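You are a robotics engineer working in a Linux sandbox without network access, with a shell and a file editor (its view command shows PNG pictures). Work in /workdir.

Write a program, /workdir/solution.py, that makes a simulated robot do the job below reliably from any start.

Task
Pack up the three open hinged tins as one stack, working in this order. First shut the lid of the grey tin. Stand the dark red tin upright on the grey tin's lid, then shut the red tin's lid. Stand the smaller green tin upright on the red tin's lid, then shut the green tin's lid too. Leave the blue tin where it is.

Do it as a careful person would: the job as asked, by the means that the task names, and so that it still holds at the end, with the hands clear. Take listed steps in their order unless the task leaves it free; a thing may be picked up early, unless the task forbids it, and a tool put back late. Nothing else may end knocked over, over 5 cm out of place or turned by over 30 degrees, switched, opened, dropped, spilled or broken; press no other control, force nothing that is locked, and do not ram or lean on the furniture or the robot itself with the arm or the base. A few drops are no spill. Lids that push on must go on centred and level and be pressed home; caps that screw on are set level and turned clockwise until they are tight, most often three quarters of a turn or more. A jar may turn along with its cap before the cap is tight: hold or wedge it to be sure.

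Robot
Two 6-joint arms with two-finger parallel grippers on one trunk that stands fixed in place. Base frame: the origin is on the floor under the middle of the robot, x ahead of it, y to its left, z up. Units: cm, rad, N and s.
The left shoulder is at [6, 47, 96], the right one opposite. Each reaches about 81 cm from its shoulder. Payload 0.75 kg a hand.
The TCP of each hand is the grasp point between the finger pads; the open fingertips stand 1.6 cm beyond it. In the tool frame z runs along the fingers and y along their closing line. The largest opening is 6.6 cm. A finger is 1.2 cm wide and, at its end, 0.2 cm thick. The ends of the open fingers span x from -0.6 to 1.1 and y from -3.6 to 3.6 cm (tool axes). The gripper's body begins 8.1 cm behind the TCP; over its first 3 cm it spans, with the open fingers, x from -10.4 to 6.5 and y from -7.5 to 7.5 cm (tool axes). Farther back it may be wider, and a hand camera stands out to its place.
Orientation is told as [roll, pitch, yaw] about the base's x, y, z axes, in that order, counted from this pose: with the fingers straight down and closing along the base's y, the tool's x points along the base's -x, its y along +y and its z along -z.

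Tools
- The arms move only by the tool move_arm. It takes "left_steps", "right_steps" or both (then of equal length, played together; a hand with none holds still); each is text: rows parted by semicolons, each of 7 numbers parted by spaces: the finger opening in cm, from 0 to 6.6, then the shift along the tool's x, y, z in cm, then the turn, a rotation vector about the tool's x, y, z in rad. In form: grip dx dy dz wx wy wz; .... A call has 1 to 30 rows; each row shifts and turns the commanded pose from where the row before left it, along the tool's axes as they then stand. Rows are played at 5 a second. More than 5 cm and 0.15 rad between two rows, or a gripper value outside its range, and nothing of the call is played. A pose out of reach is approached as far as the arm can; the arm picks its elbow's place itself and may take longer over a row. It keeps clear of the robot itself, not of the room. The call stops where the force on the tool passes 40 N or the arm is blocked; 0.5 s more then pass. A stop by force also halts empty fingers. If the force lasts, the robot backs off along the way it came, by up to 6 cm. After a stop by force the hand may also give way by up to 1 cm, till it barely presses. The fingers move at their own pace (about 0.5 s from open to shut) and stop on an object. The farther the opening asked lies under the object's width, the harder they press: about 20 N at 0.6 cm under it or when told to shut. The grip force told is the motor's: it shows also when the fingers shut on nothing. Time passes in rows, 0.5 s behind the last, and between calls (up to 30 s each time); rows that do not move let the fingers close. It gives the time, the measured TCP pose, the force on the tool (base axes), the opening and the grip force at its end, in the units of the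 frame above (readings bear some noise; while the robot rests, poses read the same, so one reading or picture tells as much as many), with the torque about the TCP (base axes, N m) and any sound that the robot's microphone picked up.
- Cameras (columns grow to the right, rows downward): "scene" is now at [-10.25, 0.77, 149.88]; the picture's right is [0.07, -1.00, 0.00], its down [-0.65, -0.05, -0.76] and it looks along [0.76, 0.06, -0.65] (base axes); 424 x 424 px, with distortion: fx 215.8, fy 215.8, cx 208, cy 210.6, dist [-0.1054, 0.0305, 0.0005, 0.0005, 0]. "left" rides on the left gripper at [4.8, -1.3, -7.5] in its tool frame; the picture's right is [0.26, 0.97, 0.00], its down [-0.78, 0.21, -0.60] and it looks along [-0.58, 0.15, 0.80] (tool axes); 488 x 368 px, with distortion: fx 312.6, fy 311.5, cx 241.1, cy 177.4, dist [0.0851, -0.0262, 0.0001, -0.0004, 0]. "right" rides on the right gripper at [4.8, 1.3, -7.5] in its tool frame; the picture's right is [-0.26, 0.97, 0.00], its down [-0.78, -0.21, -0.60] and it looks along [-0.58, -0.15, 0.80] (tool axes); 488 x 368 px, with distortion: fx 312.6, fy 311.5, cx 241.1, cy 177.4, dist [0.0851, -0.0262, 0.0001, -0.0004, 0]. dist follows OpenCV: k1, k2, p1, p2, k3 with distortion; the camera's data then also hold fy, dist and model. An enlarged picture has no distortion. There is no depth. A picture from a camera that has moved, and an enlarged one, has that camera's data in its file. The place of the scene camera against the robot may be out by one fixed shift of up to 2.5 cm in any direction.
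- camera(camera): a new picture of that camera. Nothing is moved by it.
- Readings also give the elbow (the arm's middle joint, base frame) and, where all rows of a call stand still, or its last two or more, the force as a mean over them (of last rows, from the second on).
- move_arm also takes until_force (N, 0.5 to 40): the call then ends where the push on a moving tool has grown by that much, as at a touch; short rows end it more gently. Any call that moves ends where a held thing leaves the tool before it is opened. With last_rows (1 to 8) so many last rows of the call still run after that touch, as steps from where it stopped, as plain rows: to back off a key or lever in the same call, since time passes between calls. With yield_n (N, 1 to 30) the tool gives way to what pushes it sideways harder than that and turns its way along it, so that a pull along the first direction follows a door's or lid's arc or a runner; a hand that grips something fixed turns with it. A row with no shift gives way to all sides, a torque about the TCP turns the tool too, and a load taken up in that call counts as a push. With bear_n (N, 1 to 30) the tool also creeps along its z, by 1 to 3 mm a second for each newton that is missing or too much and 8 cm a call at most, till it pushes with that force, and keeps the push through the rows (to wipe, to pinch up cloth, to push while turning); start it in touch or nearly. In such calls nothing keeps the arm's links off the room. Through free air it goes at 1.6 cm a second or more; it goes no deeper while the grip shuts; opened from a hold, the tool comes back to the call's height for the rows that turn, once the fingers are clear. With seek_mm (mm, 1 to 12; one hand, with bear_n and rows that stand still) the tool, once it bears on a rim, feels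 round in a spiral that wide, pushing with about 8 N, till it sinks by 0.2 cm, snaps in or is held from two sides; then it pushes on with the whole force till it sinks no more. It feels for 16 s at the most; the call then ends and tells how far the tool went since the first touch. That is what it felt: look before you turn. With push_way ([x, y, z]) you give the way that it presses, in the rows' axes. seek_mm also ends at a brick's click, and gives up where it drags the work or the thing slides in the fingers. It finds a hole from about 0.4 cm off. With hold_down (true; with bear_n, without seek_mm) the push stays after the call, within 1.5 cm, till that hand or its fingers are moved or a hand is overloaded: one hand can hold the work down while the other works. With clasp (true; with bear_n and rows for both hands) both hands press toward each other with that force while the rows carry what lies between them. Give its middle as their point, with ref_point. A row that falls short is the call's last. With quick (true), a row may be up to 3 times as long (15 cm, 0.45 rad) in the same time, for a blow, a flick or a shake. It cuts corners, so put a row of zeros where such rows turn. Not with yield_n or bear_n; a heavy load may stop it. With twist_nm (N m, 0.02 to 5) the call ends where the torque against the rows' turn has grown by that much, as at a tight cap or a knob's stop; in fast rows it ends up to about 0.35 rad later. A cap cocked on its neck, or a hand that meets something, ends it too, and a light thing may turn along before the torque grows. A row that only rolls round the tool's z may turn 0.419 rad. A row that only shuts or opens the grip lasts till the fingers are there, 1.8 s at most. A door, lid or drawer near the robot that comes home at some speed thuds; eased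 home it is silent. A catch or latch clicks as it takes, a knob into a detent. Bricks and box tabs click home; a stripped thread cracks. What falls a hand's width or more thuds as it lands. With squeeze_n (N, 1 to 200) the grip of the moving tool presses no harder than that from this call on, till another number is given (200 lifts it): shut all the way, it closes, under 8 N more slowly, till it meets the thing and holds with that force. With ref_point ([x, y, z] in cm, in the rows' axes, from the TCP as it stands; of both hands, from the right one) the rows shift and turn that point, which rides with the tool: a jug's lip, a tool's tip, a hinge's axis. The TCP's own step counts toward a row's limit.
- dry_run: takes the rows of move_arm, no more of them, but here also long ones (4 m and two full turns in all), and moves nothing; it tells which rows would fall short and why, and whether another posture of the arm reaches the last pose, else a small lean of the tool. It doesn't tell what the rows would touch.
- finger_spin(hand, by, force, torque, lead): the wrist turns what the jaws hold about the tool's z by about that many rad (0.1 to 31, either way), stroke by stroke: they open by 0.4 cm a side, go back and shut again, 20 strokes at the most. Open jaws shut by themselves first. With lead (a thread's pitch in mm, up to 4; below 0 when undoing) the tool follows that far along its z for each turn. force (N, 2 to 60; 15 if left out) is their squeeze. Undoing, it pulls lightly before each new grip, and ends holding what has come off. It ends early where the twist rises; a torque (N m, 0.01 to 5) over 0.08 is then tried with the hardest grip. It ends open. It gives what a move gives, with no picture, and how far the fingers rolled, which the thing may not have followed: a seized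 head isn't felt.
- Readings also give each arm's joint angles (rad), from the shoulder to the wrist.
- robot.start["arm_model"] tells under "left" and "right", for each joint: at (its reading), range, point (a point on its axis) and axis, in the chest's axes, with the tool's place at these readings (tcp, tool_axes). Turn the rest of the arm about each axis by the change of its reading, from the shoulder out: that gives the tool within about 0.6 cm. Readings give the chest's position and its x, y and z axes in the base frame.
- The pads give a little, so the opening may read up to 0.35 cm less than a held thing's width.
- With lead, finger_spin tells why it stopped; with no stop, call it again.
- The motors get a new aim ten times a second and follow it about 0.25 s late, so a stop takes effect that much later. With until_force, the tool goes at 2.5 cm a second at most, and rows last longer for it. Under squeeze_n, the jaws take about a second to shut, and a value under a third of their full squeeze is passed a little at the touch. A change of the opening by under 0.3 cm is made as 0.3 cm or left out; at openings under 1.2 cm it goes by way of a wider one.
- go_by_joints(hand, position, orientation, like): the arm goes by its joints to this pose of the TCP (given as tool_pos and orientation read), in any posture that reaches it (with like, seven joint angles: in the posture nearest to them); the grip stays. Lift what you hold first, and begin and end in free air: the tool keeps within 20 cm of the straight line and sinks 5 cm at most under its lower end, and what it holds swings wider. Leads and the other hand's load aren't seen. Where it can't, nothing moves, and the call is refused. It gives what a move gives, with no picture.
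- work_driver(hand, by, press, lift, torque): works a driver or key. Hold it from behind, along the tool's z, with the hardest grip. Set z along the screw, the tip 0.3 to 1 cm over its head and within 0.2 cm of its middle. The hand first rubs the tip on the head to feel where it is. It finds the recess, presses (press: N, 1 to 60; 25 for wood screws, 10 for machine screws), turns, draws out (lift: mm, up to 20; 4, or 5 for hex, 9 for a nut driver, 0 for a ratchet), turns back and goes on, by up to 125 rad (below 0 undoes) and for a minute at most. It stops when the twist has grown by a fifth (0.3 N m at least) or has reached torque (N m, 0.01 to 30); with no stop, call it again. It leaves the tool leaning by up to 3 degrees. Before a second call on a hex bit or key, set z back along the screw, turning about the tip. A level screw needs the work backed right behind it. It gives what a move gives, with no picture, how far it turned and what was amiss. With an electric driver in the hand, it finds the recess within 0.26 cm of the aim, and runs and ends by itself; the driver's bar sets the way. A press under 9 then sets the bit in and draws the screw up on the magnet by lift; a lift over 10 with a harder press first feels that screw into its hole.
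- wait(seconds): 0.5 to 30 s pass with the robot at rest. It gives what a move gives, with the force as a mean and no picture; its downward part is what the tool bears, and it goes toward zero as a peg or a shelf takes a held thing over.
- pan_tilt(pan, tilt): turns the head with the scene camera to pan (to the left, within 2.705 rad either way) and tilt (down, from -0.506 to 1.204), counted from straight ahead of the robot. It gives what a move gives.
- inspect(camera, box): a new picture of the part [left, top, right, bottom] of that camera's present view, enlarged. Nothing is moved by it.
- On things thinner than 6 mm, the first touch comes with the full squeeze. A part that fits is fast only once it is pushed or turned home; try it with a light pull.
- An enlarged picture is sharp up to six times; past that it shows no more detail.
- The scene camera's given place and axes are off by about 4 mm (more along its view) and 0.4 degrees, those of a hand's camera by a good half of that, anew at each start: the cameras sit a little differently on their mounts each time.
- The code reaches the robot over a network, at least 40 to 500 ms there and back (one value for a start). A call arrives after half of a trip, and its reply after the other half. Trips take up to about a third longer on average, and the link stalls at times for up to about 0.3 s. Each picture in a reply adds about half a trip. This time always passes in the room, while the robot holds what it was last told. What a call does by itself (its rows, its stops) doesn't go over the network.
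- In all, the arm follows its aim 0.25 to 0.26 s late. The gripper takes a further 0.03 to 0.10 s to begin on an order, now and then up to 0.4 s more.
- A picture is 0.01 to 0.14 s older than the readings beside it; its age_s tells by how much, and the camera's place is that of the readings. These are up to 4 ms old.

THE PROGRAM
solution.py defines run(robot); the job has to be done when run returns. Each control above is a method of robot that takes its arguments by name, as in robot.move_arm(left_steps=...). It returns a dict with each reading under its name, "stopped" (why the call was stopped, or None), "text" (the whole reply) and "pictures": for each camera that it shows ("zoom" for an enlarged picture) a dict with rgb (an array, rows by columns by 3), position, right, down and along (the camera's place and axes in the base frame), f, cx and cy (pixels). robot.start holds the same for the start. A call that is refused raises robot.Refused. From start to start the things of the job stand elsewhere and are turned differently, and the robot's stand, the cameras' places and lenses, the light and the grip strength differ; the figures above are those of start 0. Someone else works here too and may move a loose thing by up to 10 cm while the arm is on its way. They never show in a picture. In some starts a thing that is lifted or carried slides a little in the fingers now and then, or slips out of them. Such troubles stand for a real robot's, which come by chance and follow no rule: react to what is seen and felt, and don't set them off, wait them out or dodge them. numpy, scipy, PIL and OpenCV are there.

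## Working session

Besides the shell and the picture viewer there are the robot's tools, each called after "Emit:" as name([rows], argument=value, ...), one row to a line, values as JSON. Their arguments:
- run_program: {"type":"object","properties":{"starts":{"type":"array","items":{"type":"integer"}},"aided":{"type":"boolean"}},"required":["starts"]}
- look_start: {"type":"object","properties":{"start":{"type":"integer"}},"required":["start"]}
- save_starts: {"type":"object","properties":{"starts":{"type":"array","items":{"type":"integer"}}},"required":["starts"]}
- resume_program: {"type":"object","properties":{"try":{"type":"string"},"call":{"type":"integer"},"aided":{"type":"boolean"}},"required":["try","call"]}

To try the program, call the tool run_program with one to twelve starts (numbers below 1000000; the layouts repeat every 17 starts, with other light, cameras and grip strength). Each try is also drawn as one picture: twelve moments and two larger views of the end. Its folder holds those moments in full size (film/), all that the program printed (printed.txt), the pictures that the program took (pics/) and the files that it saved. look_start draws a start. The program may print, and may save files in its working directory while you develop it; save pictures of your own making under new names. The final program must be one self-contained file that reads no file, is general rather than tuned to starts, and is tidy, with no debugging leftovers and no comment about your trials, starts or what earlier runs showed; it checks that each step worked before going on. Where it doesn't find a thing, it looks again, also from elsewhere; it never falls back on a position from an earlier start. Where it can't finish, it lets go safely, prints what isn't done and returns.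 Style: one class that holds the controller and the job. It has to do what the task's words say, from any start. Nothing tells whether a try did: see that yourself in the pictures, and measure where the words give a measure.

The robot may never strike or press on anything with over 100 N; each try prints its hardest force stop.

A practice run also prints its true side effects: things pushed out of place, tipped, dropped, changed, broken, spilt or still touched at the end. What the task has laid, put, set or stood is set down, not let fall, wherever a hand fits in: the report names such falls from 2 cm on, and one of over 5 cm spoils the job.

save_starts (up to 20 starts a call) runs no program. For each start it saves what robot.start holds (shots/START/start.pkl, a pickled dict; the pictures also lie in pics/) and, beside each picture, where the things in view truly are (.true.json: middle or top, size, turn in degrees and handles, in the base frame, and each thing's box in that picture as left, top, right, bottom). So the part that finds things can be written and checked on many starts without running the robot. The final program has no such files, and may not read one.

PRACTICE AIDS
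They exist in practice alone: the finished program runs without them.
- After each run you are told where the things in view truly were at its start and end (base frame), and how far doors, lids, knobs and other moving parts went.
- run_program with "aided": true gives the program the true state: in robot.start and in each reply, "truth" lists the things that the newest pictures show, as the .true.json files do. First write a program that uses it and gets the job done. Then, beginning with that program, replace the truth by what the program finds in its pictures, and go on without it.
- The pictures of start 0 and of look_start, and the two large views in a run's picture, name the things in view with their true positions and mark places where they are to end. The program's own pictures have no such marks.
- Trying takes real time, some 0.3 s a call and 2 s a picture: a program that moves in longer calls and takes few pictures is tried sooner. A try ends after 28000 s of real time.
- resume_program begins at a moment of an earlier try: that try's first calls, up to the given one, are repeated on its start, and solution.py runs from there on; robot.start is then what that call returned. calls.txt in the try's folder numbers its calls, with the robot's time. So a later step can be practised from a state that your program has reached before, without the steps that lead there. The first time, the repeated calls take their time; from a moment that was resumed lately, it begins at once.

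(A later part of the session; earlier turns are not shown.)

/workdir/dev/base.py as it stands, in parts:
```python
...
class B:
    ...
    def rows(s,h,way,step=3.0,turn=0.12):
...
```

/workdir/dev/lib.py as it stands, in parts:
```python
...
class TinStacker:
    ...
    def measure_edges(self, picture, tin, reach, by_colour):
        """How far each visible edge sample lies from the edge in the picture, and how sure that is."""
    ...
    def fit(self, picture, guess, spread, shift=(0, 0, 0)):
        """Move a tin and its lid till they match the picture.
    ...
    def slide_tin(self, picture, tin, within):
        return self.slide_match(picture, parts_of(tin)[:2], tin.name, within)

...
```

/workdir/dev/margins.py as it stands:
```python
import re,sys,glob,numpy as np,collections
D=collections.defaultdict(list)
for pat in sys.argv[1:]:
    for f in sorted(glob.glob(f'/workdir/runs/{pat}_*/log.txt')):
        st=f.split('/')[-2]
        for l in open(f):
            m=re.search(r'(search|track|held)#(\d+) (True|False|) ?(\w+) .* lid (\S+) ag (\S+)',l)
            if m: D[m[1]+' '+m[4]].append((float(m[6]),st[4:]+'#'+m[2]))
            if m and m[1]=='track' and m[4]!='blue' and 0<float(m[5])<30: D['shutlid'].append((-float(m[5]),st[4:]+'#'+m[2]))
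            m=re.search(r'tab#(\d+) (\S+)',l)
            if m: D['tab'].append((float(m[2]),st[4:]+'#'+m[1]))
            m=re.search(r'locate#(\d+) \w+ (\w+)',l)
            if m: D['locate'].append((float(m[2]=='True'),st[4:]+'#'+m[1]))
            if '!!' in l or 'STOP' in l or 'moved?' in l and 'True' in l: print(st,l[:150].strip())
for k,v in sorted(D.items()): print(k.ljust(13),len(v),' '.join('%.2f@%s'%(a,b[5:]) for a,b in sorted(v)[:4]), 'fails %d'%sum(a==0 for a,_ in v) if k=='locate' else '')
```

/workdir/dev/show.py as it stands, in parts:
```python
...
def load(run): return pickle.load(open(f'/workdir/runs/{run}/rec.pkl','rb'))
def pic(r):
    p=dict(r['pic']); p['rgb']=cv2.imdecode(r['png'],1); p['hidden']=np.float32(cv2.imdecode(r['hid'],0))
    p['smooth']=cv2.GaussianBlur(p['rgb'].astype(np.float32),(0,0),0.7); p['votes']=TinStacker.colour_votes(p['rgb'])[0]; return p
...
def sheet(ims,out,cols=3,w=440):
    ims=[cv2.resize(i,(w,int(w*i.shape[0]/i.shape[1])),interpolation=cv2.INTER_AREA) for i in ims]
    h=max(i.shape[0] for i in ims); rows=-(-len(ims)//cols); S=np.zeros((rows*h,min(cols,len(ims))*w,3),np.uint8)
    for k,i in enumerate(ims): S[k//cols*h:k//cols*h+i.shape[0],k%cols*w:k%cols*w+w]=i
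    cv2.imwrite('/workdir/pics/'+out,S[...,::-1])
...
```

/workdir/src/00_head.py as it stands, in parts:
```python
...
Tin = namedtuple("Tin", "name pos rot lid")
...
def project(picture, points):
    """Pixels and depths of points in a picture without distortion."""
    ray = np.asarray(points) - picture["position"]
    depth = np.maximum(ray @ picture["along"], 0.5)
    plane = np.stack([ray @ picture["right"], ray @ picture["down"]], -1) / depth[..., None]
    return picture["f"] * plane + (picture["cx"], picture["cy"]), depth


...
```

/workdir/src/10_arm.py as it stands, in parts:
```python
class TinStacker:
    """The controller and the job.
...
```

Emit:
run_program(starts=[134309,843672,275863,914716,516657,385376,572678,396978,586268,281222,865794,517373])

```text
start 134309: the program ran to its end; ended at 234 s after 207 calls; force stops 0; side effects: none; picture: runs/033_start134309/film.png
truly, at the start (base frame, cm): pocket change tin lid middle [46.7, -10.4, 101.4], turned to 108.0 degrees (shut 0.0, open 108.0); mending tin middle [51.0, 7.6, 94.2], turned 90.0 degrees; mending tin lid middle [44.7, 7.6, 101.4], turned to 108.0 degrees (shut 0.0, open 108.0); plant label tin middle [44.3, -34.2, 94.7], turned 47.0 degrees; plant label tin lid middle [40.2, -30.4, 101.9], turned to 108.0 degrees (shut 0.0, open 108.0); plant label middle [45.9, -35.9, 92.0], turned 47.0 degrees; pan cabinet drawer middle [48.5, 39.0, 77.0], slid to 0.0 (shut 0.0, open 39.2)
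truly, at the end (base frame, cm): pocket change tin lid middle [53.2, -10.4, 97.3], turned to -0.0 degrees (shut 0.0, open 108.0); mending tin middle [53.0, -10.4, 100.5], turned 90.0 degrees; mending tin lid middle [53.2, -10.4, 103.6], turned to -0.0 degrees (shut 0.0, open 108.0); plant label tin middle [53.2, -10.3, 107.3], turned 90.0 degrees; plant label tin lid middle [53.4, -10.3, 110.9], turned to -0.0 degrees (shut 0.0, open 108.0)
truly, parts that move: pocket change tin lid turns from 0 (shut) to 108 (open) degrees: 108 at the start, -0 to 108 on the way, -0 at the end; mending tin lid turns from 0 (shut) to 108 (open) degrees: 108 at the start, -0 to 108 on the way, -0 at the end; plant label tin lid turns from 0 (shut) to 108 (open) degrees: 108 at the start, -0 to 108 on the way, -0 at the end; pan cabinet drawer slides from 0 (shut) to 392 (open) mm: 0 at the start, 0 to 0 on the way, 0 at the end; food box cabinet drawer slides from 0 (shut) to 392 (open) mm: 0 at the start, 0 to 0 on the way, 0 at the end; flower bulb tin lid turns from 0 (shut) to 108 (open) degrees: -0 at the start, -0 to -0 on the way, -0 at the end
The three tins are stacked and shut.

start 843672: the program ran to its end; ended at 227 s after 190 calls; force stops 0; side effects: none; picture: runs/033_start843672/film.png
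truly, at the start (base frame, cm): pocket change tin lid middle [46.7, 15.6, 101.4], turned to 108.0 degrees (shut 0.0, open 108.0); mending tin middle [51.0, 33.6, 94.2], turned 90.0 degrees; mending tin lid middle [44.7, 33.6, 101.4], turned to 108.0 degrees (shut 0.0, open 108.0); plant label tin middle [42.9, -8.8, 94.7], turned 89.0 degrees; plant label tin lid middle [37.3, -8.8, 101.9], turned to 108.0 degrees (shut 0.0, open 108.0); thread spool middle [52.3, 28.7, 93.6], turned 97.0 degrees; thread spool middle [52.3, 33.0, 93.6], turned 83.0 degrees; pocket change tin middle [53.0, 15.6, 94.2], turned 90.0 degrees
truly, at the end (base frame, cm): pocket change tin lid middle [53.2, 15.6, 97.3], turned to -0.0 degrees (shut 0.0, open 108.0); mending tin middle [53.2, 15.7, 100.5], turned 90.0 degrees; mending tin lid middle [53.4, 15.7, 103.6], turned to -0.0 degrees (shut 0.0, open 108.0); plant label tin middle [53.9, 15.9, 107.3], turned 90.0 degrees; plant label tin lid middle [54.1, 15.9, 110.9], turned to -0.0 degrees (shut 0.0, open 108.0)
truly, parts that move: pocket change tin lid turns from 0 (shut) to 108 (open) degrees: 108 at the start, -0 to 108 on the way, -0 at the end; mending tin lid turns from 0 (shut) to 108 (open) degrees: 108 at the start, -0 to 108 on the way, -0 at the end; plant label tin lid turns from 0 (shut) to 108 (open) degrees: 108 at the start, -0 to 108 on the way, -0 at the end; food box cabinet drawer slides from 0 (shut) to 392 (open) mm: 0 at the start, 0 to 0 on the way, 0 at the end; flower bulb tin lid turns from 0 (shut) to 108 (open) degrees: -0 at the start, -0 to -0 on the way, -0 at the end; pan cabinet drawer slides from 0 (shut) to 392 (open) mm: 0 at the start, 0 to 0 on the way, 0 at the end
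The three tins are stacked and shut.

start 275863: the program ran to its end; ended at 276 s after 218 calls; force stops 0; side effects: none; picture: runs/033_start275863/film.png
truly, at the start (base frame, cm): pocket change tin lid middle [40.1, 5.0, 101.4], turned to 108.0 degrees (shut 0.0, open 108.0); mending tin middle [44.4, 23.0, 94.2], turned 90.0 degrees; mending tin lid middle [38.1, 23.0, 101.4], turned to 108.0 degrees (shut 0.0, open 108.0); plant label tin middle [51.7, -18.8, 94.7], turned -172.0 degrees; plant label tin lid middle [52.5, -24.4, 101.9], turned to 108.0 degrees (shut 0.0, open 108.0); thread spool middle [45.7, 18.1, 93.6], turned 97.0 degrees; plant label middle [52.1, -20.5, 92.0], turned -172.0 degrees; plant label middle [51.8, -18.5, 92.0], turned -172.0 degrees
truly, at the end (base frame, cm): pocket change tin lid middle [46.6, 5.0, 97.3], turned to -0.0 degrees (shut 0.0, open 108.0); mending tin middle [46.9, 4.7, 100.5], turned 91.0 degrees; mending tin lid middle [47.1, 4.7, 103.6], turned to -0.0 degrees (shut 0.0, open 108.0); plant label tin middle [47.2, 4.6, 107.3], turned 91.0 degrees; plant label tin lid middle [47.4, 4.6, 110.9], turned to -0.0 degrees (shut 0.0, open 108.0)
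truly, parts that move: pocket change tin lid turns from 0 (shut) to 108 (open) degrees: 108 at the start, -0 to 108 on the way, -0 at the end; mending tin lid turns from 0 (shut) to 108 (open) degrees: 108 at the start, -0 to 108 on the way, -0 at the end; plant label tin lid turns from 0 (shut) to 108 (open) degrees: 108 at the start, -0 to 108 on the way, -0 at the end; flower bulb tin lid turns from 0 (shut) to 108 (open) degrees: -0 at the start, -0 to -0 on the way, -0 at the end; food box cabinet drawer slides from 0 (shut) to 392 (open) mm: 0 at the start, 0 to 0 on the way, 0 at the end; pan cabinet drawer slides from 0 (shut) to 392 (open) mm: 0 at the start, 0 to 0 on the way, 0 at the end
The three tins are stacked and shut.

start 914716: the program ran to its end; ended at 330 s after 221 calls; force stops 0; side effects: none; picture: runs/033_start914716/film.png
truly, at the start (base frame, cm): pocket change tin lid middle [46.7, 0.1, 101.4], turned to 108.0 degrees (shut 0.0, open 108.0); mending tin middle [51.0, 18.1, 94.2], turned 90.0 degrees; mending tin lid middle [44.7, 18.1, 101.4], turned to 108.0 degrees (shut 0.0, open 108.0); plant label tin middle [60.3, -21.8, 94.7], turned 33.0 degrees; plant label tin lid middle [57.3, -17.1, 101.9], turned to 108.0 degrees (shut 0.0, open 108.0); pan cabinet drawer middle [48.5, 49.0, 77.0], slid to 0.0 (shut 0.0, open 39.2)
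truly, at the end (base frame, cm): pocket change tin lid middle [53.2, 0.1, 97.3], turned to -0.0 degrees (shut 0.0, open 108.0); mending tin middle [53.5, -0.2, 100.5], turned 90.0 degrees; mending tin lid middle [53.7, -0.2, 103.6], turned to -0.0 degrees (shut 0.0, open 108.0); plant label tin middle [53.4, -0.3, 107.3], turned 91.0 degrees; plant label tin lid middle [53.6, -0.3, 110.9], turned to -0.0 degrees (shut 0.0, open 108.0)
truly, parts that move: pocket change tin lid turns from 0 (shut) to 108 (open) degrees: 108 at the start, -0 to 108 on the way, -0 at the end; mending tin lid turns from 0 (shut) to 108 (open) degrees: 108 at the start, -0 to 108 on the way, -0 at the end; plant label tin lid turns from 0 (shut) to 108 (open) degrees: 108 at the start, -0 to 108 on the way, -0 at the end; pan cabinet drawer slides from 0 (shut) to 392 (open) mm: 0 at the start, 0 to 0 on the way, 0 at the end; food box cabinet drawer slides from 0 (shut) to 392 (open) mm: 0 at the start, 0 to 0 on the way, 0 at the end; flower bulb tin lid turns from 0 (shut) to 108 (open) degrees: -0 at the start, -0 to -0 on the way, -0 at the end
The three tins are stacked and shut.

start 516657: the program ran to its end; ended at 275 s after 217 calls; force stops 0; side effects: none; picture: runs/033_start516657/film.png
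truly, at the start (base frame, cm): pocket change tin lid middle [28.5, 5.0, 101.4], turned to 108.0 degrees (shut 0.0, open 108.0); mending tin middle [32.8, 23.0, 94.2], turned 90.0 degrees; mending tin lid middle [26.5, 23.0, 101.4], turned to 108.0 degrees (shut 0.0, open 108.0); plant label tin middle [43.7, -21.3, 94.7], turned 54.0 degrees; plant label tin lid middle [39.1, -18.0, 101.9], turned to 108.0 degrees (shut 0.0, open 108.0); thread spool middle [34.1, 18.1, 93.6], turned 97.0 degrees; pan cabinet drawer middle [48.5, 39.0, 77.0], slid to 0.0 (shut 0.0, open 39.2)
truly, at the end (base frame, cm): pocket change tin lid middle [35.0, 5.0, 97.3], turned to -0.0 degrees (shut 0.0, open 108.0); mending tin middle [34.9, 4.9, 100.5], turned 90.0 degrees; mending tin lid middle [35.1, 4.9, 103.6], turned to -0.0 degrees (shut 0.0, open 108.0); plant label tin middle [35.6, 5.4, 107.3], turned 91.0 degrees; plant label tin lid middle [35.8, 5.4, 110.9], turned to -0.0 degrees (shut 0.0, open 108.0)
truly, parts that move: pocket change tin lid turns from 0 (shut) to 108 (open) degrees: 108 at the start, -0 to 108 on the way, -0 at the end; mending tin lid turns from 0 (shut) to 108 (open) degrees: 108 at the start, -0 to 108 on the way, -0 at the end; plant label tin lid turns from 0 (shut) to 108 (open) degrees: 108 at the start, -0 to 108 on the way, -0 at the end; pan cabinet drawer slides from 0 (shut) to 392 (open) mm: 0 at the start, 0 to 0 on the way, 0 at the end; flower bulb tin lid turns from 0 (shut) to 108 (open) degrees: -0 at the start, -0 to -0 on the way, -0 at the end; food box cabinet drawer slides from 0 (shut) to 392 (open) mm: 0 at the start, 0 to 0 on the way, 0 at the end
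The three tins are stacked and shut.

start 385376: the program ran to its end; ended at 333 s after 220 calls; force stops 0; side effects: none; picture: runs/033_start385376/film.png
truly, at the start (base frame, cm): pocket change tin lid middle [41.7, 10.0, 101.4], turned to 108.0 degrees (shut 0.0, open 108.0); mending tin middle [46.0, 28.0, 94.2], turned 90.0 degrees; mending tin lid middle [39.7, 28.0, 101.4], turned to 108.0 degrees (shut 0.0, open 108.0); plant label tin middle [49.5, -10.8, 94.7], turned 14.0 degrees; plant label tin lid middle [48.2, -5.3, 101.9], turned to 108.0 degrees (shut 0.0, open 108.0); thread spool middle [47.3, 23.1, 93.6], turned 97.0 degrees; thread spool middle [47.3, 27.4, 93.6], turned 83.0 degrees; pocket change tin middle [48.0, 10.0, 94.2], turned 90.0 degrees; brass token middle [49.9, 13.2, 92.0], turned 86.0 degrees
truly, at the end (base frame, cm): pocket change tin lid middle [48.2, 10.0, 97.3], turned to -0.0 degrees (shut 0.0, open 108.0); mending tin middle [48.4, 9.7, 100.5], turned 91.0 degrees; mending tin lid middle [48.6, 9.7, 103.6], turned to -0.0 degrees (shut 0.0, open 108.0); plant label tin middle [48.6, 9.4, 107.3], turned 92.0 degrees; plant label tin lid middle [48.8, 9.4, 110.9], turned to -0.0 degrees (shut 0.0, open 108.0)
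truly, parts that move: pocket change tin lid turns from 0 (shut) to 108 (open) degrees: 108 at the start, -0 to 108 on the way, -0 at the end; mending tin lid turns from 0 (shut) to 108 (open) degrees: 108 at the start, -0 to 108 on the way, -0 at the end; plant label tin lid turns from 0 (shut) to 108 (open) degrees: 108 at the start, -0 to 108 on the way, -0 at the end; flower bulb tin lid turns from 0 (shut) to 108 (open) degrees: -0 at the start, -0 to -0 on the way, -0 at the end; food box cabinet drawer slides from 0 (shut) to 392 (open) mm: 0 at the start, 0 to 0 on the way, 0 at the end; pan cabinet drawer slides from 0 (shut) to 392 (open) mm: 0 at the start, 0 to 0 on the way, 0 at the end
The three tins are stacked and shut.

start 572678: the program ran to its end; ended at 322 s after 217 calls; force stops 0; side effects: none; picture: runs/033_start572678/film.png
truly, at the start (base frame, cm): pocket change tin lid middle [46.7, 10.0, 101.4], turned to 108.0 degrees (shut 0.0, open 108.0); mending tin middle [51.0, 28.0, 94.2], turned 90.0 degrees; mending tin lid middle [44.7, 28.0, 101.4], turned to 108.0 degrees (shut 0.0, open 108.0); plant label tin middle [49.7, -9.4, 94.7], turned 61.0 degrees; plant label tin lid middle [44.8, -6.7, 101.9], turned to 108.0 degrees (shut 0.0, open 108.0); pan cabinet drawer middle [48.5, 34.0, 77.0], slid to 0.0 (shut 0.0, open 39.2)
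truly, at the end (base frame, cm): pocket change tin lid middle [53.2, 10.0, 97.3], turned to -0.0 degrees (shut 0.0, open 108.0); mending tin middle [53.2, 10.1, 100.5], turned 91.0 degrees; mending tin lid middle [53.4, 10.1, 103.6], turned to -0.0 degrees (shut 0.0, open 108.0); plant label tin middle [53.8, 10.1, 107.3], turned 91.0 degrees; plant label tin lid middle [54.0, 10.1, 110.9], turned to -0.0 degrees (shut 0.0, open 108.0)
truly, parts that move: pocket change tin lid turns from 0 (shut) to 108 (open) degrees: 108 at the start, -0 to 108 on the way, -0 at the end; mending tin lid turns from 0 (shut) to 108 (open) degrees: 108 at the start, -0 to 108 on the way, -0 at the end; plant label tin lid turns from 0 (shut) to 108 (open) degrees: 108 at the start, -0 to 108 on the way, -0 at the end; pan cabinet drawer slides from 0 (shut) to 392 (open) mm: 0 at the start, 0 to 0 on the way, 0 at the end; food box cabinet drawer slides from 0 (shut) to 392 (open) mm: 0 at the start, 0 to 0 on the way, 0 at the end; flower bulb tin lid turns from 0 (shut) to 108 (open) degrees: -0 at the start, -0 to -0 on the way, -0 at the end
The three tins are stacked and shut.

start 396978: the program ran to its end; ended at 281 s after 225 calls; force stops 0; side effects: none; picture: runs/033_start396978/film.png
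truly, at the start (base frame, cm): pocket change tin lid middle [43.3, 5.0, 101.4], turned to 108.0 degrees (shut 0.0, open 108.0); mending tin middle [47.6, 23.0, 94.2], turned 90.0 degrees; mending tin lid middle [41.3, 23.0, 101.4], turned to 108.0 degrees (shut 0.0, open 108.0); plant label tin middle [45.9, -23.5, 94.7], turned -69.0 degrees; plant label tin lid middle [51.1, -21.5, 101.9], turned to 108.0 degrees (shut 0.0, open 108.0); plant label middle [47.4, -22.7, 92.0], turned -69.0 degrees
truly, at the end (base frame, cm): pocket change tin lid middle [49.8, 5.0, 97.3], turned to -0.0 degrees (shut 0.0, open 108.0); mending tin middle [50.0, 5.0, 100.5], turned 91.0 degrees; mending tin lid middle [50.2, 5.0, 103.6], turned to -0.0 degrees (shut 0.0, open 108.0); plant label tin middle [50.6, 4.9, 107.3], turned 92.0 degrees; plant label tin lid middle [50.8, 4.9, 110.9], turned to -0.0 degrees (shut 0.0, open 108.0)
truly, parts that move: pocket change tin lid turns from 0 (shut) to 108 (open) degrees: 108 at the start, -0 to 108 on the way, -0 at the end; mending tin lid turns from 0 (shut) to 108 (open) degrees: 108 at the start, 0 to 108 on the way, -0 at the end; plant label tin lid turns from 0 (shut) to 108 (open) degrees: 108 at the start, -0 to 108 on the way, -0 at the end; flower bulb tin lid turns from 0 (shut) to 108 (open) degrees: -0 at the start, -0 to -0 on the way, -0 at the end; pan cabinet drawer slides from 0 (shut) to 392 (open) mm: 0 at the start, 0 to 0 on the way, 0 at the end; food box cabinet drawer slides from 0 (shut) to 392 (open) mm: 0 at the start, 0 to 0 on the way, 0 at the end
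The three tins are stacked and shut.

start 586268: the program ran to its end; ended at 350 s after 250 calls; force stops 0; side effects: none; picture: runs/033_start586268/film.png
truly, at the start (base frame, cm): pocket change tin lid middle [42.9, 10.0, 101.4], turned to 108.0 degrees (shut 0.0, open 108.0); mending tin middle [47.2, 28.0, 94.2], turned 90.0 degrees; mending tin lid middle [40.9, 28.0, 101.4], turned to 108.0 degrees (shut 0.0, open 108.0); plant label tin middle [54.7, -18.3, 94.7], turned 113.0 degrees; plant label tin lid middle [49.5, -20.5, 101.9], turned to 108.0 degrees (shut 0.0, open 108.0)
truly, at the end (base frame, cm): pocket change tin lid middle [49.4, 10.0, 97.3], turned to -0.0 degrees (shut 0.0, open 108.0); mending tin middle [50.0, 9.9, 100.5], turned 90.0 degrees; mending tin lid middle [50.2, 9.9, 103.6], turned to -0.0 degrees (shut 0.0, open 108.0); plant label tin middle [50.6, 10.2, 107.3], turned 89.0 degrees; plant label tin lid middle [50.8, 10.2, 110.9], turned to -0.0 degrees (shut 0.0, open 108.0)
truly, parts that move: pocket change tin lid turns from 0 (shut) to 108 (open) degrees: 108 at the start, -0 to 108 on the way, -0 at the end; mending tin lid turns from 0 (shut) to 108 (open) degrees: 108 at the start, -0 to 108 on the way, -0 at the end; plant label tin lid turns from 0 (shut) to 108 (open) degrees: 108 at the start, -0 to 108 on the way, -0 at the end; flower bulb tin lid turns from 0 (shut) to 108 (open) degrees: -0 at the start, -0 to -0 on the way, -0 at the end; food box cabinet drawer slides from 0 (shut) to 392 (open) mm: 0 at the start, 0 to 0 on the way, 0 at the end; pan cabinet drawer slides from 0 (shut) to 392 (open) mm: 0 at the start, 0 to 0 on the way, 0 at the end
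The three tins are stacked and shut.

start 281222: the program ran to its end; ended at 268 s after 219 calls; force stops 0; side effects: none; picture: runs/033_start281222/film.png
truly, at the start (base frame, cm): pocket change tin lid middle [46.7, 15.0, 101.4], turned to 108.0 degrees (shut 0.0, open 108.0); mending tin middle [51.0, 33.0, 94.2], turned 90.0 degrees; mending tin lid middle [44.7, 33.0, 101.4], turned to 108.0 degrees (shut 0.0, open 108.0); plant label tin middle [50.3, -5.0, 94.7], turned 19.0 degrees; plant label tin lid middle [48.5, 0.3, 101.9], turned to 108.0 degrees (shut 0.0, open 108.0); thread spool middle [52.3, 28.1, 93.6], turned 97.0 degrees; thread spool middle [52.3, 32.4, 93.6], turned 83.0 degrees; pocket change tin middle [53.0, 15.0, 94.2], turned 90.0 degrees
truly, at the end (base frame, cm): pocket change tin lid middle [53.2, 15.0, 97.3], turned to -0.0 degrees (shut 0.0, open 108.0); mending tin middle [53.2, 14.7, 100.5], turned 90.0 degrees; mending tin lid middle [53.4, 14.7, 103.6], turned to -0.0 degrees (shut 0.0, open 108.0); plant label tin middle [53.5, 14.9, 107.3], turned 90.0 degrees; plant label tin lid middle [53.7, 14.9, 110.9], turned to -0.0 degrees (shut 0.0, open 108.0)
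truly, parts that move: pocket change tin lid turns from 0 (shut) to 108 (open) degrees: 108 at the start, -0 to 108 on the way, -0 at the end; mending tin lid turns from 0 (shut) to 108 (open) degrees: 108 at the start, -0 to 108 on the way, -0 at the end; plant label tin lid turns from 0 (shut) to 108 (open) degrees: 108 at the start, -0 to 108 on the way, -0 at the end; food box cabinet drawer slides from 0 (shut) to 392 (open) mm: 0 at the start, 0 to 0 on the way, 0 at the end; flower bulb tin lid turns from 0 (shut) to 108 (open) degrees: -0 at the start, -0 to -0 on the way, -0 at the end; pan cabinet drawer slides from 0 (shut) to 392 (open) mm: 0 at the start, 0 to 0 on the way, 0 at the end
The three tins are stacked and shut.

start 865794: the program ran to its end; ended at 352 s after 222 calls; force stops 0; side effects: none; picture: runs/033_start865794/film.png
truly, at the start (base frame, cm): pocket change tin lid middle [46.7, 12.0, 101.4], turned to 108.0 degrees (shut 0.0, open 108.0); mending tin middle [51.0, 30.0, 94.2], turned 90.0 degrees; mending tin lid middle [44.7, 30.0, 101.4], turned to 108.0 degrees (shut 0.0, open 108.0); plant label tin middle [50.8, -8.7, 94.7], turned 34.0 degrees; plant label tin lid middle [47.6, -4.1, 101.9], turned to 108.0 degrees (shut 0.0, open 108.0); thread spool middle [52.3, 25.1, 93.6], turned 97.0 degrees; thread spool middle [52.3, 29.4, 93.6], turned 83.0 degrees; pocket change tin middle [53.0, 12.0, 94.2], turned 90.0 degrees
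truly, at the end (base frame, cm): pocket change tin lid middle [53.2, 12.0, 97.3], turned to -0.0 degrees (shut 0.0, open 108.0); mending tin middle [53.5, 11.7, 100.5], turned 89.0 degrees; mending tin lid middle [53.7, 11.7, 103.6], turned to -0.0 degrees (shut 0.0, open 108.0); plant label tin middle [53.7, 11.7, 107.3], turned 88.0 degrees; plant label tin lid middle [53.9, 11.6, 110.9], turned to -0.0 degrees (shut 0.0, open 108.0)
truly, parts that move: pocket change tin lid turns from 0 (shut) to 108 (open) degrees: 108 at the start, -0 to 108 on the way, -0 at the end; mending tin lid turns from 0 (shut) to 108 (open) degrees: 108 at the start, -0 to 108 on the way, -0 at the end; plant label tin lid turns from 0 (shut) to 108 (open) degrees: 108 at the start, -0 to 108 on the way, -0 at the end; food box cabinet drawer slides from 0 (shut) to 392 (open) mm: 0 at the start, 0 to 0 on the way, 0 at the end; flower bulb tin lid turns from 0 (shut) to 108 (open) degrees: -0 at the start, -0 to -0 on the way, -0 at the end; pan cabinet drawer slides from 0 (shut) to 392 (open) mm: 0 at the start, 0 to 0 on the way, 0 at the end
The three tins are stacked and shut.

start 517373: the program ran to its end; ended at 241 s after 187 calls; force stops 0; side effects: none; picture: runs/033_start517373/film.png
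truly, at the start (base frame, cm): pocket change tin lid middle [46.7, 12.1, 101.4], turned to 108.0 degrees (shut 0.0, open 108.0); mending tin middle [51.0, 30.1, 94.2], turned 90.0 degrees; mending tin lid middle [44.7, 30.1, 101.4], turned to 108.0 degrees (shut 0.0, open 108.0); plant label tin middle [37.8, -10.3, 94.7], turned 83.0 degrees; plant label tin lid middle [32.2, -9.6, 101.9], turned to 108.0 degrees (shut 0.0, open 108.0); pan cabinet drawer middle [48.5, 49.0, 77.0], slid to 0.0 (shut 0.0, open 39.2)
truly, at the end (base frame, cm): pocket change tin lid middle [53.2, 12.1, 97.3], turned to -0.0 degrees (shut 0.0, open 108.0); mending tin middle [53.4, 12.0, 100.5], turned 90.0 degrees; mending tin lid middle [53.6, 12.0, 103.6], turned to -0.0 degrees (shut 0.0, open 108.0); plant label tin middle [53.9, 12.1, 107.3], turned 89.0 degrees; plant label tin lid middle [54.1, 12.1, 110.9], turned to -0.0 degrees (shut 0.0, open 108.0)
truly, parts that move: pocket change tin lid turns from 0 (shut) to 108 (open) degrees: 108 at the start, -0 to 108 on the way, -0 at the end; mending tin lid turns from 0 (shut) to 108 (open) degrees: 108 at the start, -0 to 108 on the way, -0 at the end; plant label tin lid turns from 0 (shut) to 108 (open) degrees: 108 at the start, -0 to 108 on the way, -0 at the end; pan cabinet drawer slides from 0 (shut) to 392 (open) mm: 0 at the start, 0 to 0 on the way, 0 at the end; food box cabinet drawer slides from 0 (shut) to 392 (open) mm: 0 at the start, 0 to 0 on the way, 0 at the end; flower bulb tin lid turns from 0 (shut) to 108 (open) degrees: -0 at the start, -0 to -0 on the way, -0 at the end
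The three tins are stacked and shut.
```

```bash
cd /workdir; python3 dev/margins.py 033; grep "#8[4-9]\|#9[0-9]\|SHUT" runs/032_start786788/log.txt | tail -12 | cut -c1-130; grep -c "SHUT green" runs/033_*/log.txt | grep -v ":1"; grep "#6[5-9] \|#7[0-1] " runs/032_start757000/log.txt | cut -c1-140; cat dev/show.py
```

```text
held green    101 0.66@385376#57 0.83@516657#58 0.83@516657#60 0.85@275863#75 
held red      61 0.76@517373#34 0.78@572678#34 0.85@572678#38 0.88@385376#38 
locate        58 0.00@134309#47 0.00@134309#70 0.00@275863#66 0.00@281222#67 fails 13
search blue   12 0.61@396978#12 0.63@914716#12 0.73@586268#12 0.76@572678#12 
search green  12 0.77@385376#6 0.83@275863#6 0.92@281222#6 1.00@134309#6 
search grey   12 0.91@572678#9 0.95@281222#9 0.95@843672#9 0.97@396978#9 
search red    12 0.83@572678#3 0.88@843672#3 0.89@281222#3 0.89@385376#3 
shutlid       45 -1.30@586268#96 -1.30@914716#85 -1.20@516657#84 -1.20@865794#50 
tab           36 0.69@385376#25 0.71@914716#25 0.71@914716#48 0.74@275863#48 
track blue    94 0.00@134309#84 0.00@134309#91 0.00@275863#80 0.00@275863#87 
track green   94 0.77@385376#14 0.77@385376#19 0.77@385376#26 0.77@385376#42 
track grey    94 0.84@517373#28 0.85@517373#44 0.85@517373#51 0.86@281222#52 
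track red     94 0.83@572678#15 0.85@396978#43 0.85@572678#20 0.87@275863#43 
 266.2 SHUT green call 198
 304.7  track#84 True green [ 50.49   4.12 104.9 ] yaw 91.2 tilt 0.0 lid 13.4 ag 1.00  
 304.7  track#85 True red [49.6   4.   98.63] yaw 90.5 tilt 0.0 lid 0.0 ag 1.00  
 304.7  track#86 True grey [49.19  4.09 92.35] yaw 90.9 tilt 0.0 lid 0.0 ag 1.00  
 304.7  track#87 False blue [71.46  4.06 92.36] yaw -89.6 tilt 0.0 lid 0.0 ag 0.00  
 304.7 SHUT green call 224
 309.9  moved?#88 False green [ 50.49   4.12 104.9 ] yaw 91.2 tilt 0.0 lid 13.4 ag 1.00  
 312.2  moved?#89 False green [ 50.49   4.12 104.9 ] yaw 91.2 tilt 0.0 lid 13.4 ag 0.50  
 343.5  track#90 True green [ 50.49   4.16 104.9 ] yaw 91.5 tilt 0.0 lid 0.7 ag 1.00  
 343.5  track#91 True red [49.6   4.   98.63] yaw 90.6 tilt 0.0 lid 0.0 ag 1.00  
 343.5  track#92 True grey [49.2   4.09 92.36] yaw 90.9 tilt 0.0 lid 0.0 ag 1.00  
 343.5  track#93 False blue [71.46  4.06 92.36] yaw -89.6 tilt 0.0 lid 0.0 ag 0.00  
 196.6  locate#65 left False [-0.7   0.29  1.36] [0. 0. 0.]
 198.4  moved?#66 False green [37.97 -2.02 92.38] yaw 148.1 tilt 0.0 lid 107.7 ag 0.44  
 200.1  moved?#67 False green [37.97 -2.02 92.38] yaw 148.1 tilt 0.0 lid 107.7 ag 0.31  
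 205.5  held#68  green [37.78 -1.92 94.6 ] yaw 148.5 tilt 1.0 lid 107.7 ag 0.00  w 0.67
 205.5  moved?#69 False red [53.03 17.16 98.67] yaw 89.3 tilt 0.0 lid 1.4 ag 1.00  w 0.67
 213.4  held#70  green [ 43.98   5.83 107.63] yaw 124.7 tilt 2.8 lid 107.8 ag 0.97  w 0.67
 213.4  moved?#71 False red [53.03 17.16 98.67] yaw 89.3 tilt 0.0 lid 1.4 ag 0.97  w 0.67
"""show.py RUN idx... : draws the logged pictures with fit (green) and hidden mask (blue tint)"""
import sys,pickle; sys.path.insert(0,'/workdir'); sys.path.insert(0,'/workdir/dev')
from lib import *
def load(run): return pickle.load(open(f'/workdir/runs/{run}/rec.pkl','rb'))
def pic(r):
    p=dict(r['pic']); p['rgb']=cv2.imdecode(r['png'],1); p['hidden']=np.float32(cv2.imdecode(r['hid'],0))
    p['smooth']=cv2.GaussianBlur(p['rgb'].astype(np.float32),(0,0),0.7); p['votes']=TinStacker.colour_votes(p['rgb'])[0]; return p
def wire(im,p,tin,col):
    for b in parts_of(tin)[:2]:
        px=project(p,corners_of(b))[0]
        for i in range(8):
            for j in range(i):
                if np.abs(CORNERS[i]-CORNERS[j]).sum()==2: cv2.line(im,tuple(np.int32(px[i]*16).tolist()),tuple(np.int32(px[j]*16).tolist()),col,1,cv2.LINE_AA,4)
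def render(r,label='',hid=True):
    p=pic(r); im=p['rgb'].copy()
    if hid:
        cs=cv2.findContours(np.uint8(p['hidden']),cv2.RETR_LIST,cv2.CHAIN_APPROX_NONE)[0]; cv2.drawContours(im,cs,-1,(60,120,255),1)
    if 'fit' in r: wire(im,p,Tin(*r['fit']),(0,255,0))
    cv2.putText(im,label,(4,18),0,0.6,(255,255,0),2); return im
def sheet(ims,out,cols=3,w=440):
    ims=[cv2.resize(i,(w,int(w*i.shape[0]/i.shape[1])),interpolation=cv2.INTER_AREA) for i in ims]
    h=max(i.shape[0] for i in ims); rows=-(-len(ims)//cols); S=np.zeros((rows*h,min(cols,len(ims))*w,3),np.uint8)
    for k,i in enumerate(ims): S[k//cols*h:k//cols*h+i.shape[0],k%cols*w:k%cols*w+w]=i
    cv2.imwrite('/workdir/pics/'+out,S[...,::-1])
if __name__=='__main__':
    ims=[]
    for a in sys.argv[1:]:
        if 'start' in a: rec=load(a); run=a
        else: r=rec[int(a)]; ims.append(render(r,f"{run[4:]} #{a} {r.get('tag','')}"))
    sheet(ims,'s.png')
```

```bash
cd /workdir && python3 dev/show.py 032_start786788 84 90 032_start757000 68 033_start385376 6 031_start602453 3 029_start397604 6; awk '$1>285 && $1<303' runs/032_start786788/log.txt | cut -c1-100; grep "tab#8" runs/032_start786788/log.txt
```

```text
 286.0    mv l [ 43.71   4.52 118.15] err [-0.09  0.11  0.34] 0.4 F 14 str 0.02
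 288.1    mv l [ 46.98   4.44 119.35] err [-0.06 -0.3  -0.46] 0.3 F 21 str 0.27
 289.6    mv l [ 48.48   4.48 118.64] err [0.01 0.02 0.08] 0.3 F 19 str 0.32
 291.3    mv l [ 49.34   4.5  117.26] err [-0.04  0.   -0.04] 0.2 F 8 str 0.26
 292.8    mv l [ 49.74   4.51 115.84] err [ 0.06 -0.07 -0.03] 0.2 F 8 str 0.20
 294.4    mv l [ 49.73   4.51 114.79] err [ 0.13  0.03 -0.29] 0.5 F 18 str 0.11
 295.5    mv l [ 49.58   4.51 114.05] err [0.07 0.42 0.24] 0.6 F 23 str 0.04
 297.2    mv l [ 49.64   4.92 116.79] err [-0.04 -0.28  0.62] 1.0 F 11 str 0.23
 298.9    mv l [ 46.85   5.24 119.57] err [ 0.06 -0.11 -0.43] 0.4 F 22 str 0.20
 275.9  tab#83 0.86 [-0.27 -0.32  0.82]
```

View /workdir/pics/s.png

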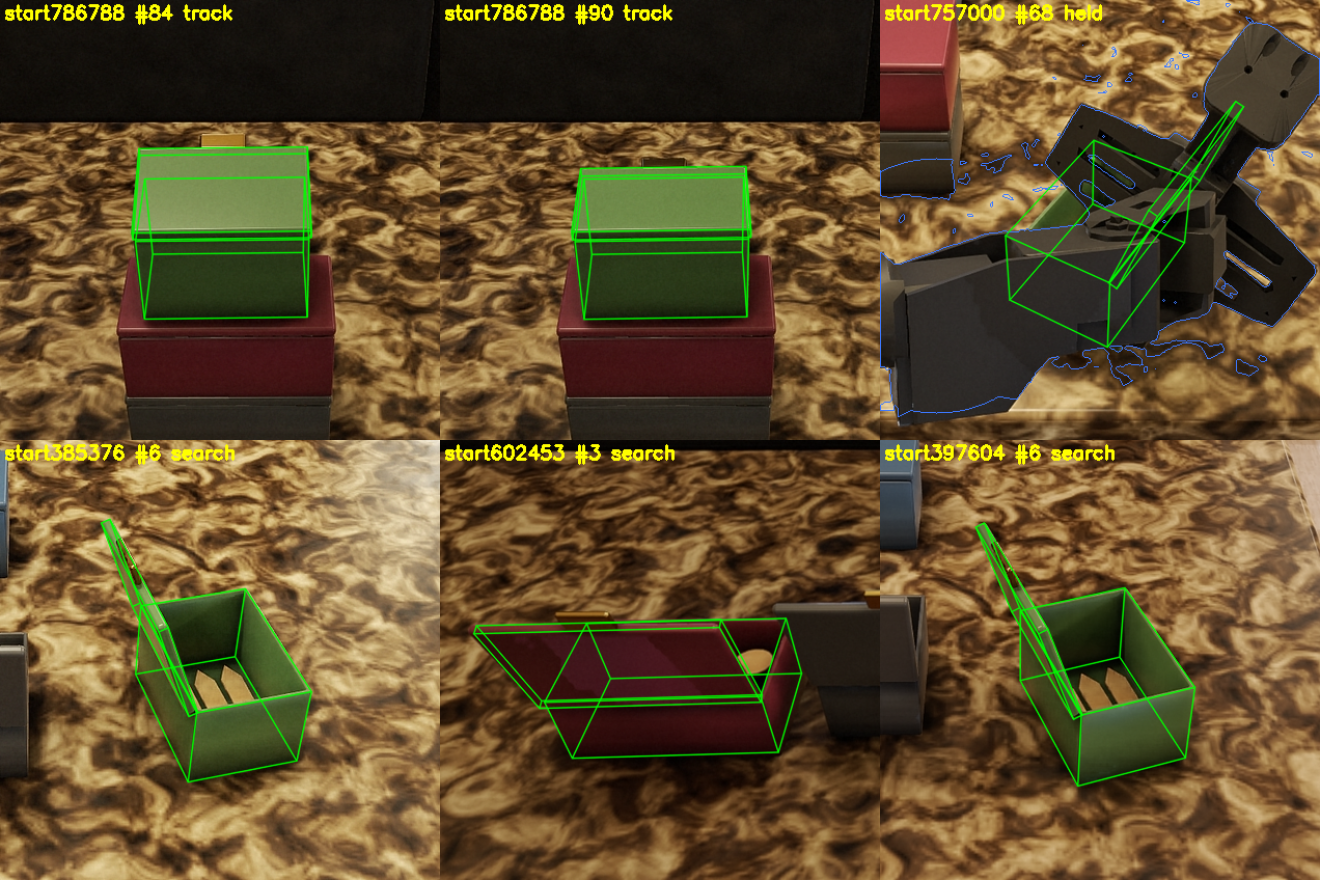

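```bash
cd /workdir/dev && cat > srch.py <<'E'
from show import *
import glob
c=TinStacker.__new__(TinStacker); rows=[]
for d in sorted(glob.glob('/workdir/runs/02[3789]_*')+glob.glob('/workdir/runs/03[23]_*')):
    run=d.split('/')[-1]
    try: rec=load(run)
    except Exception: continue
    for i,r in enumerate(rec):
        if r.get('tag')=='search' and r['fit'][0] in('red','green'):
            p=pic(r); t=Tin(*r['fit']); c.tins={n:Tin(*v) for n,v in r['tins'].items()}
            _,_,on,off,w=c.measure_edges(p,t,9,True); ok=(np.abs(off)<5)&(w>.25)
            rows.append((ok.mean(),run,int(run.split('start')[1])%17,i,t.name,np.degrees(t.lid),len(ok),on.mean(),ok[on].mean(),ok[~on].mean(),c.slide_tin(p,t,0)[0]))
for r in sorted(rows)[:26]: print('%.2f %s L%d #%d %s lid %.0f n %d lidshare %.2f oklid %.2f okbody %.2f fill %.2f'%r)
print(len(rows),np.percentile([r[-1] for r in rows if r[3]<14],[0,5,50]))
E
python3 srch.py 2>/dev/null
```

```text
0.41 027_start54 L3 #110 red lid 63 n 59 lidshare 0.36 oklid 0.48 okbody 0.37 fill 0.77
0.42 027_start54 L3 #118 red lid 63 n 59 lidshare 0.36 oklid 0.48 okbody 0.39 fill 0.76
0.44 027_start58 L7 #163 red lid 11 n 50 lidshare 0.38 oklid 0.47 okbody 0.42 fill 0.80
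0.45 027_start58 L7 #145 red lid 5 n 49 lidshare 0.37 oklid 0.28 okbody 0.55 fill 0.81
0.49 027_start58 L7 #88 red lid 4 n 49 lidshare 0.37 oklid 0.28 okbody 0.61 fill 0.81
0.49 027_start58 L7 #104 red lid 5 n 49 lidshare 0.37 oklid 0.28 okbody 0.61 fill 0.81
0.50 027_start58 L7 #154 red lid 12 n 50 lidshare 0.38 oklid 0.53 okbody 0.48 fill 0.80
0.51 027_start58 L7 #113 red lid 4 n 49 lidshare 0.37 oklid 0.28 okbody 0.65 fill 0.81
0.51 027_start58 L7 #129 red lid 4 n 49 lidshare 0.37 oklid 0.28 okbody 0.65 fill 0.81
0.70 028_start56 L5 #105 red lid 71 n 57 lidshare 0.35 oklid 0.95 okbody 0.57 fill 0.87
0.71 028_start56 L5 #46 red lid 72 n 58 lidshare 0.33 oklid 0.89 okbody 0.62 fill 0.86
0.72 028_start54 L3 #50 red lid 37 n 43 lidshare 0.37 oklid 0.75 okbody 0.70 fill 0.90
0.76 027_start58 L7 #3 red lid 108 n 49 lidshare 0.29 oklid 1.00 okbody 0.66 fill 0.87
0.76 027_start54 L3 #6 green lid 108 n 46 lidshare 0.09 oklid 1.00 okbody 0.74 fill 0.82
0.76 028_start54 L3 #6 green lid 108 n 46 lidshare 0.09 oklid 1.00 okbody 0.74 fill 0.82
0.77 029_start397604 L8 #6 green lid 108 n 48 lidshare 0.15 oklid 0.43 okbody 0.83 fill 0.81
0.77 033_start385376 L3 #6 green lid 109 n 48 lidshare 0.15 oklid 0.43 okbody 0.83 fill 0.82
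0.78 032_start757000 L7 #3 red lid 107 n 50 lidshare 0.28 oklid 1.00 okbody 0.69 fill 0.86
0.79 029_start756877 L3 #14 green lid 108 n 48 lidshare 0.10 oklid 1.00 okbody 0.77 fill 0.80
0.81 029_start777584 L4 #6 green lid 108 n 58 lidshare 0.38 oklid 1.00 okbody 0.69 fill 0.83
0.81 029_start602453 L7 #3 red lid 106 n 48 lidshare 0.29 oklid 1.00 okbody 0.74 fill 0.88
0.82 029_start756877 L3 #3 red lid 107 n 55 lidshare 0.24 oklid 1.00 okbody 0.76 fill 0.88
0.83 033_start572678 L16 #3 red lid 108 n 46 lidshare 0.28 oklid 1.00 okbody 0.76 fill 0.89
0.83 033_start275863 L4 #6 green lid 107 n 58 lidshare 0.38 oklid 1.00 okbody 0.72 fill 0.87
0.83 029_start397604 L8 #3 red lid 107 n 48 lidshare 0.27 oklid 1.00 okbody 0.77 fill 0.89
0.85 032_start537845 L16 #3 red lid 107 n 47 lidshare 0.28 oklid 1.00 okbody 0.79 fill 0.88
130 [0.80524492 0.85222331 0.88940096]
```

```bash
cd /workdir/dev && cat > srch2.py <<'E'
from show import *
c=TinStacker.__new__(TinStacker); ims=[]
for run,i,j in (('029_start756877',6,14),('032_start757000',3,3),('029_start777584',6,6)):
    rec=load(run); r=rec[i]; p=pic(r); t=Tin(*rec[j]['fit']); c.tins={n:Tin(*v) for n,v in r['tins'].items()}
    t=c.fit(p,t,np.diag([2,2,2,0,0,.1,.05])**2)
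    pts,_,on,off,w=c.measure_edges(p,t,9,True); ok=(np.abs(off)<5)&(w>.25); print(run,ok.mean(),c.slide_tin(p,t,0)[0],p['rgb'].shape)
    im=np.uint8(255*(p['rgb']/255)**0.6); v=np.uint8(127+127*p['votes'][t.name])[...,None].repeat(3,2)
    for q,o in zip(project(p,pts)[0],ok):
        for I in (im,v): cv2.circle(I,np.int32(q).tolist(),4,(0,255,255) if o else (255,0,255),-1)
    ims.append((im,v))
sheet([a for a,_ in ims]+[b for _,b in ims],'s.png',w=400)
E
python3 srch2.py
```

```text
029_start756877 0.6875 0.7470024 (424, 424, 3)
032_start757000 0.78 0.86113447 (424, 424, 3)
029_start777584 0.8103448275862069 0.82754153 (424, 424, 3)
```

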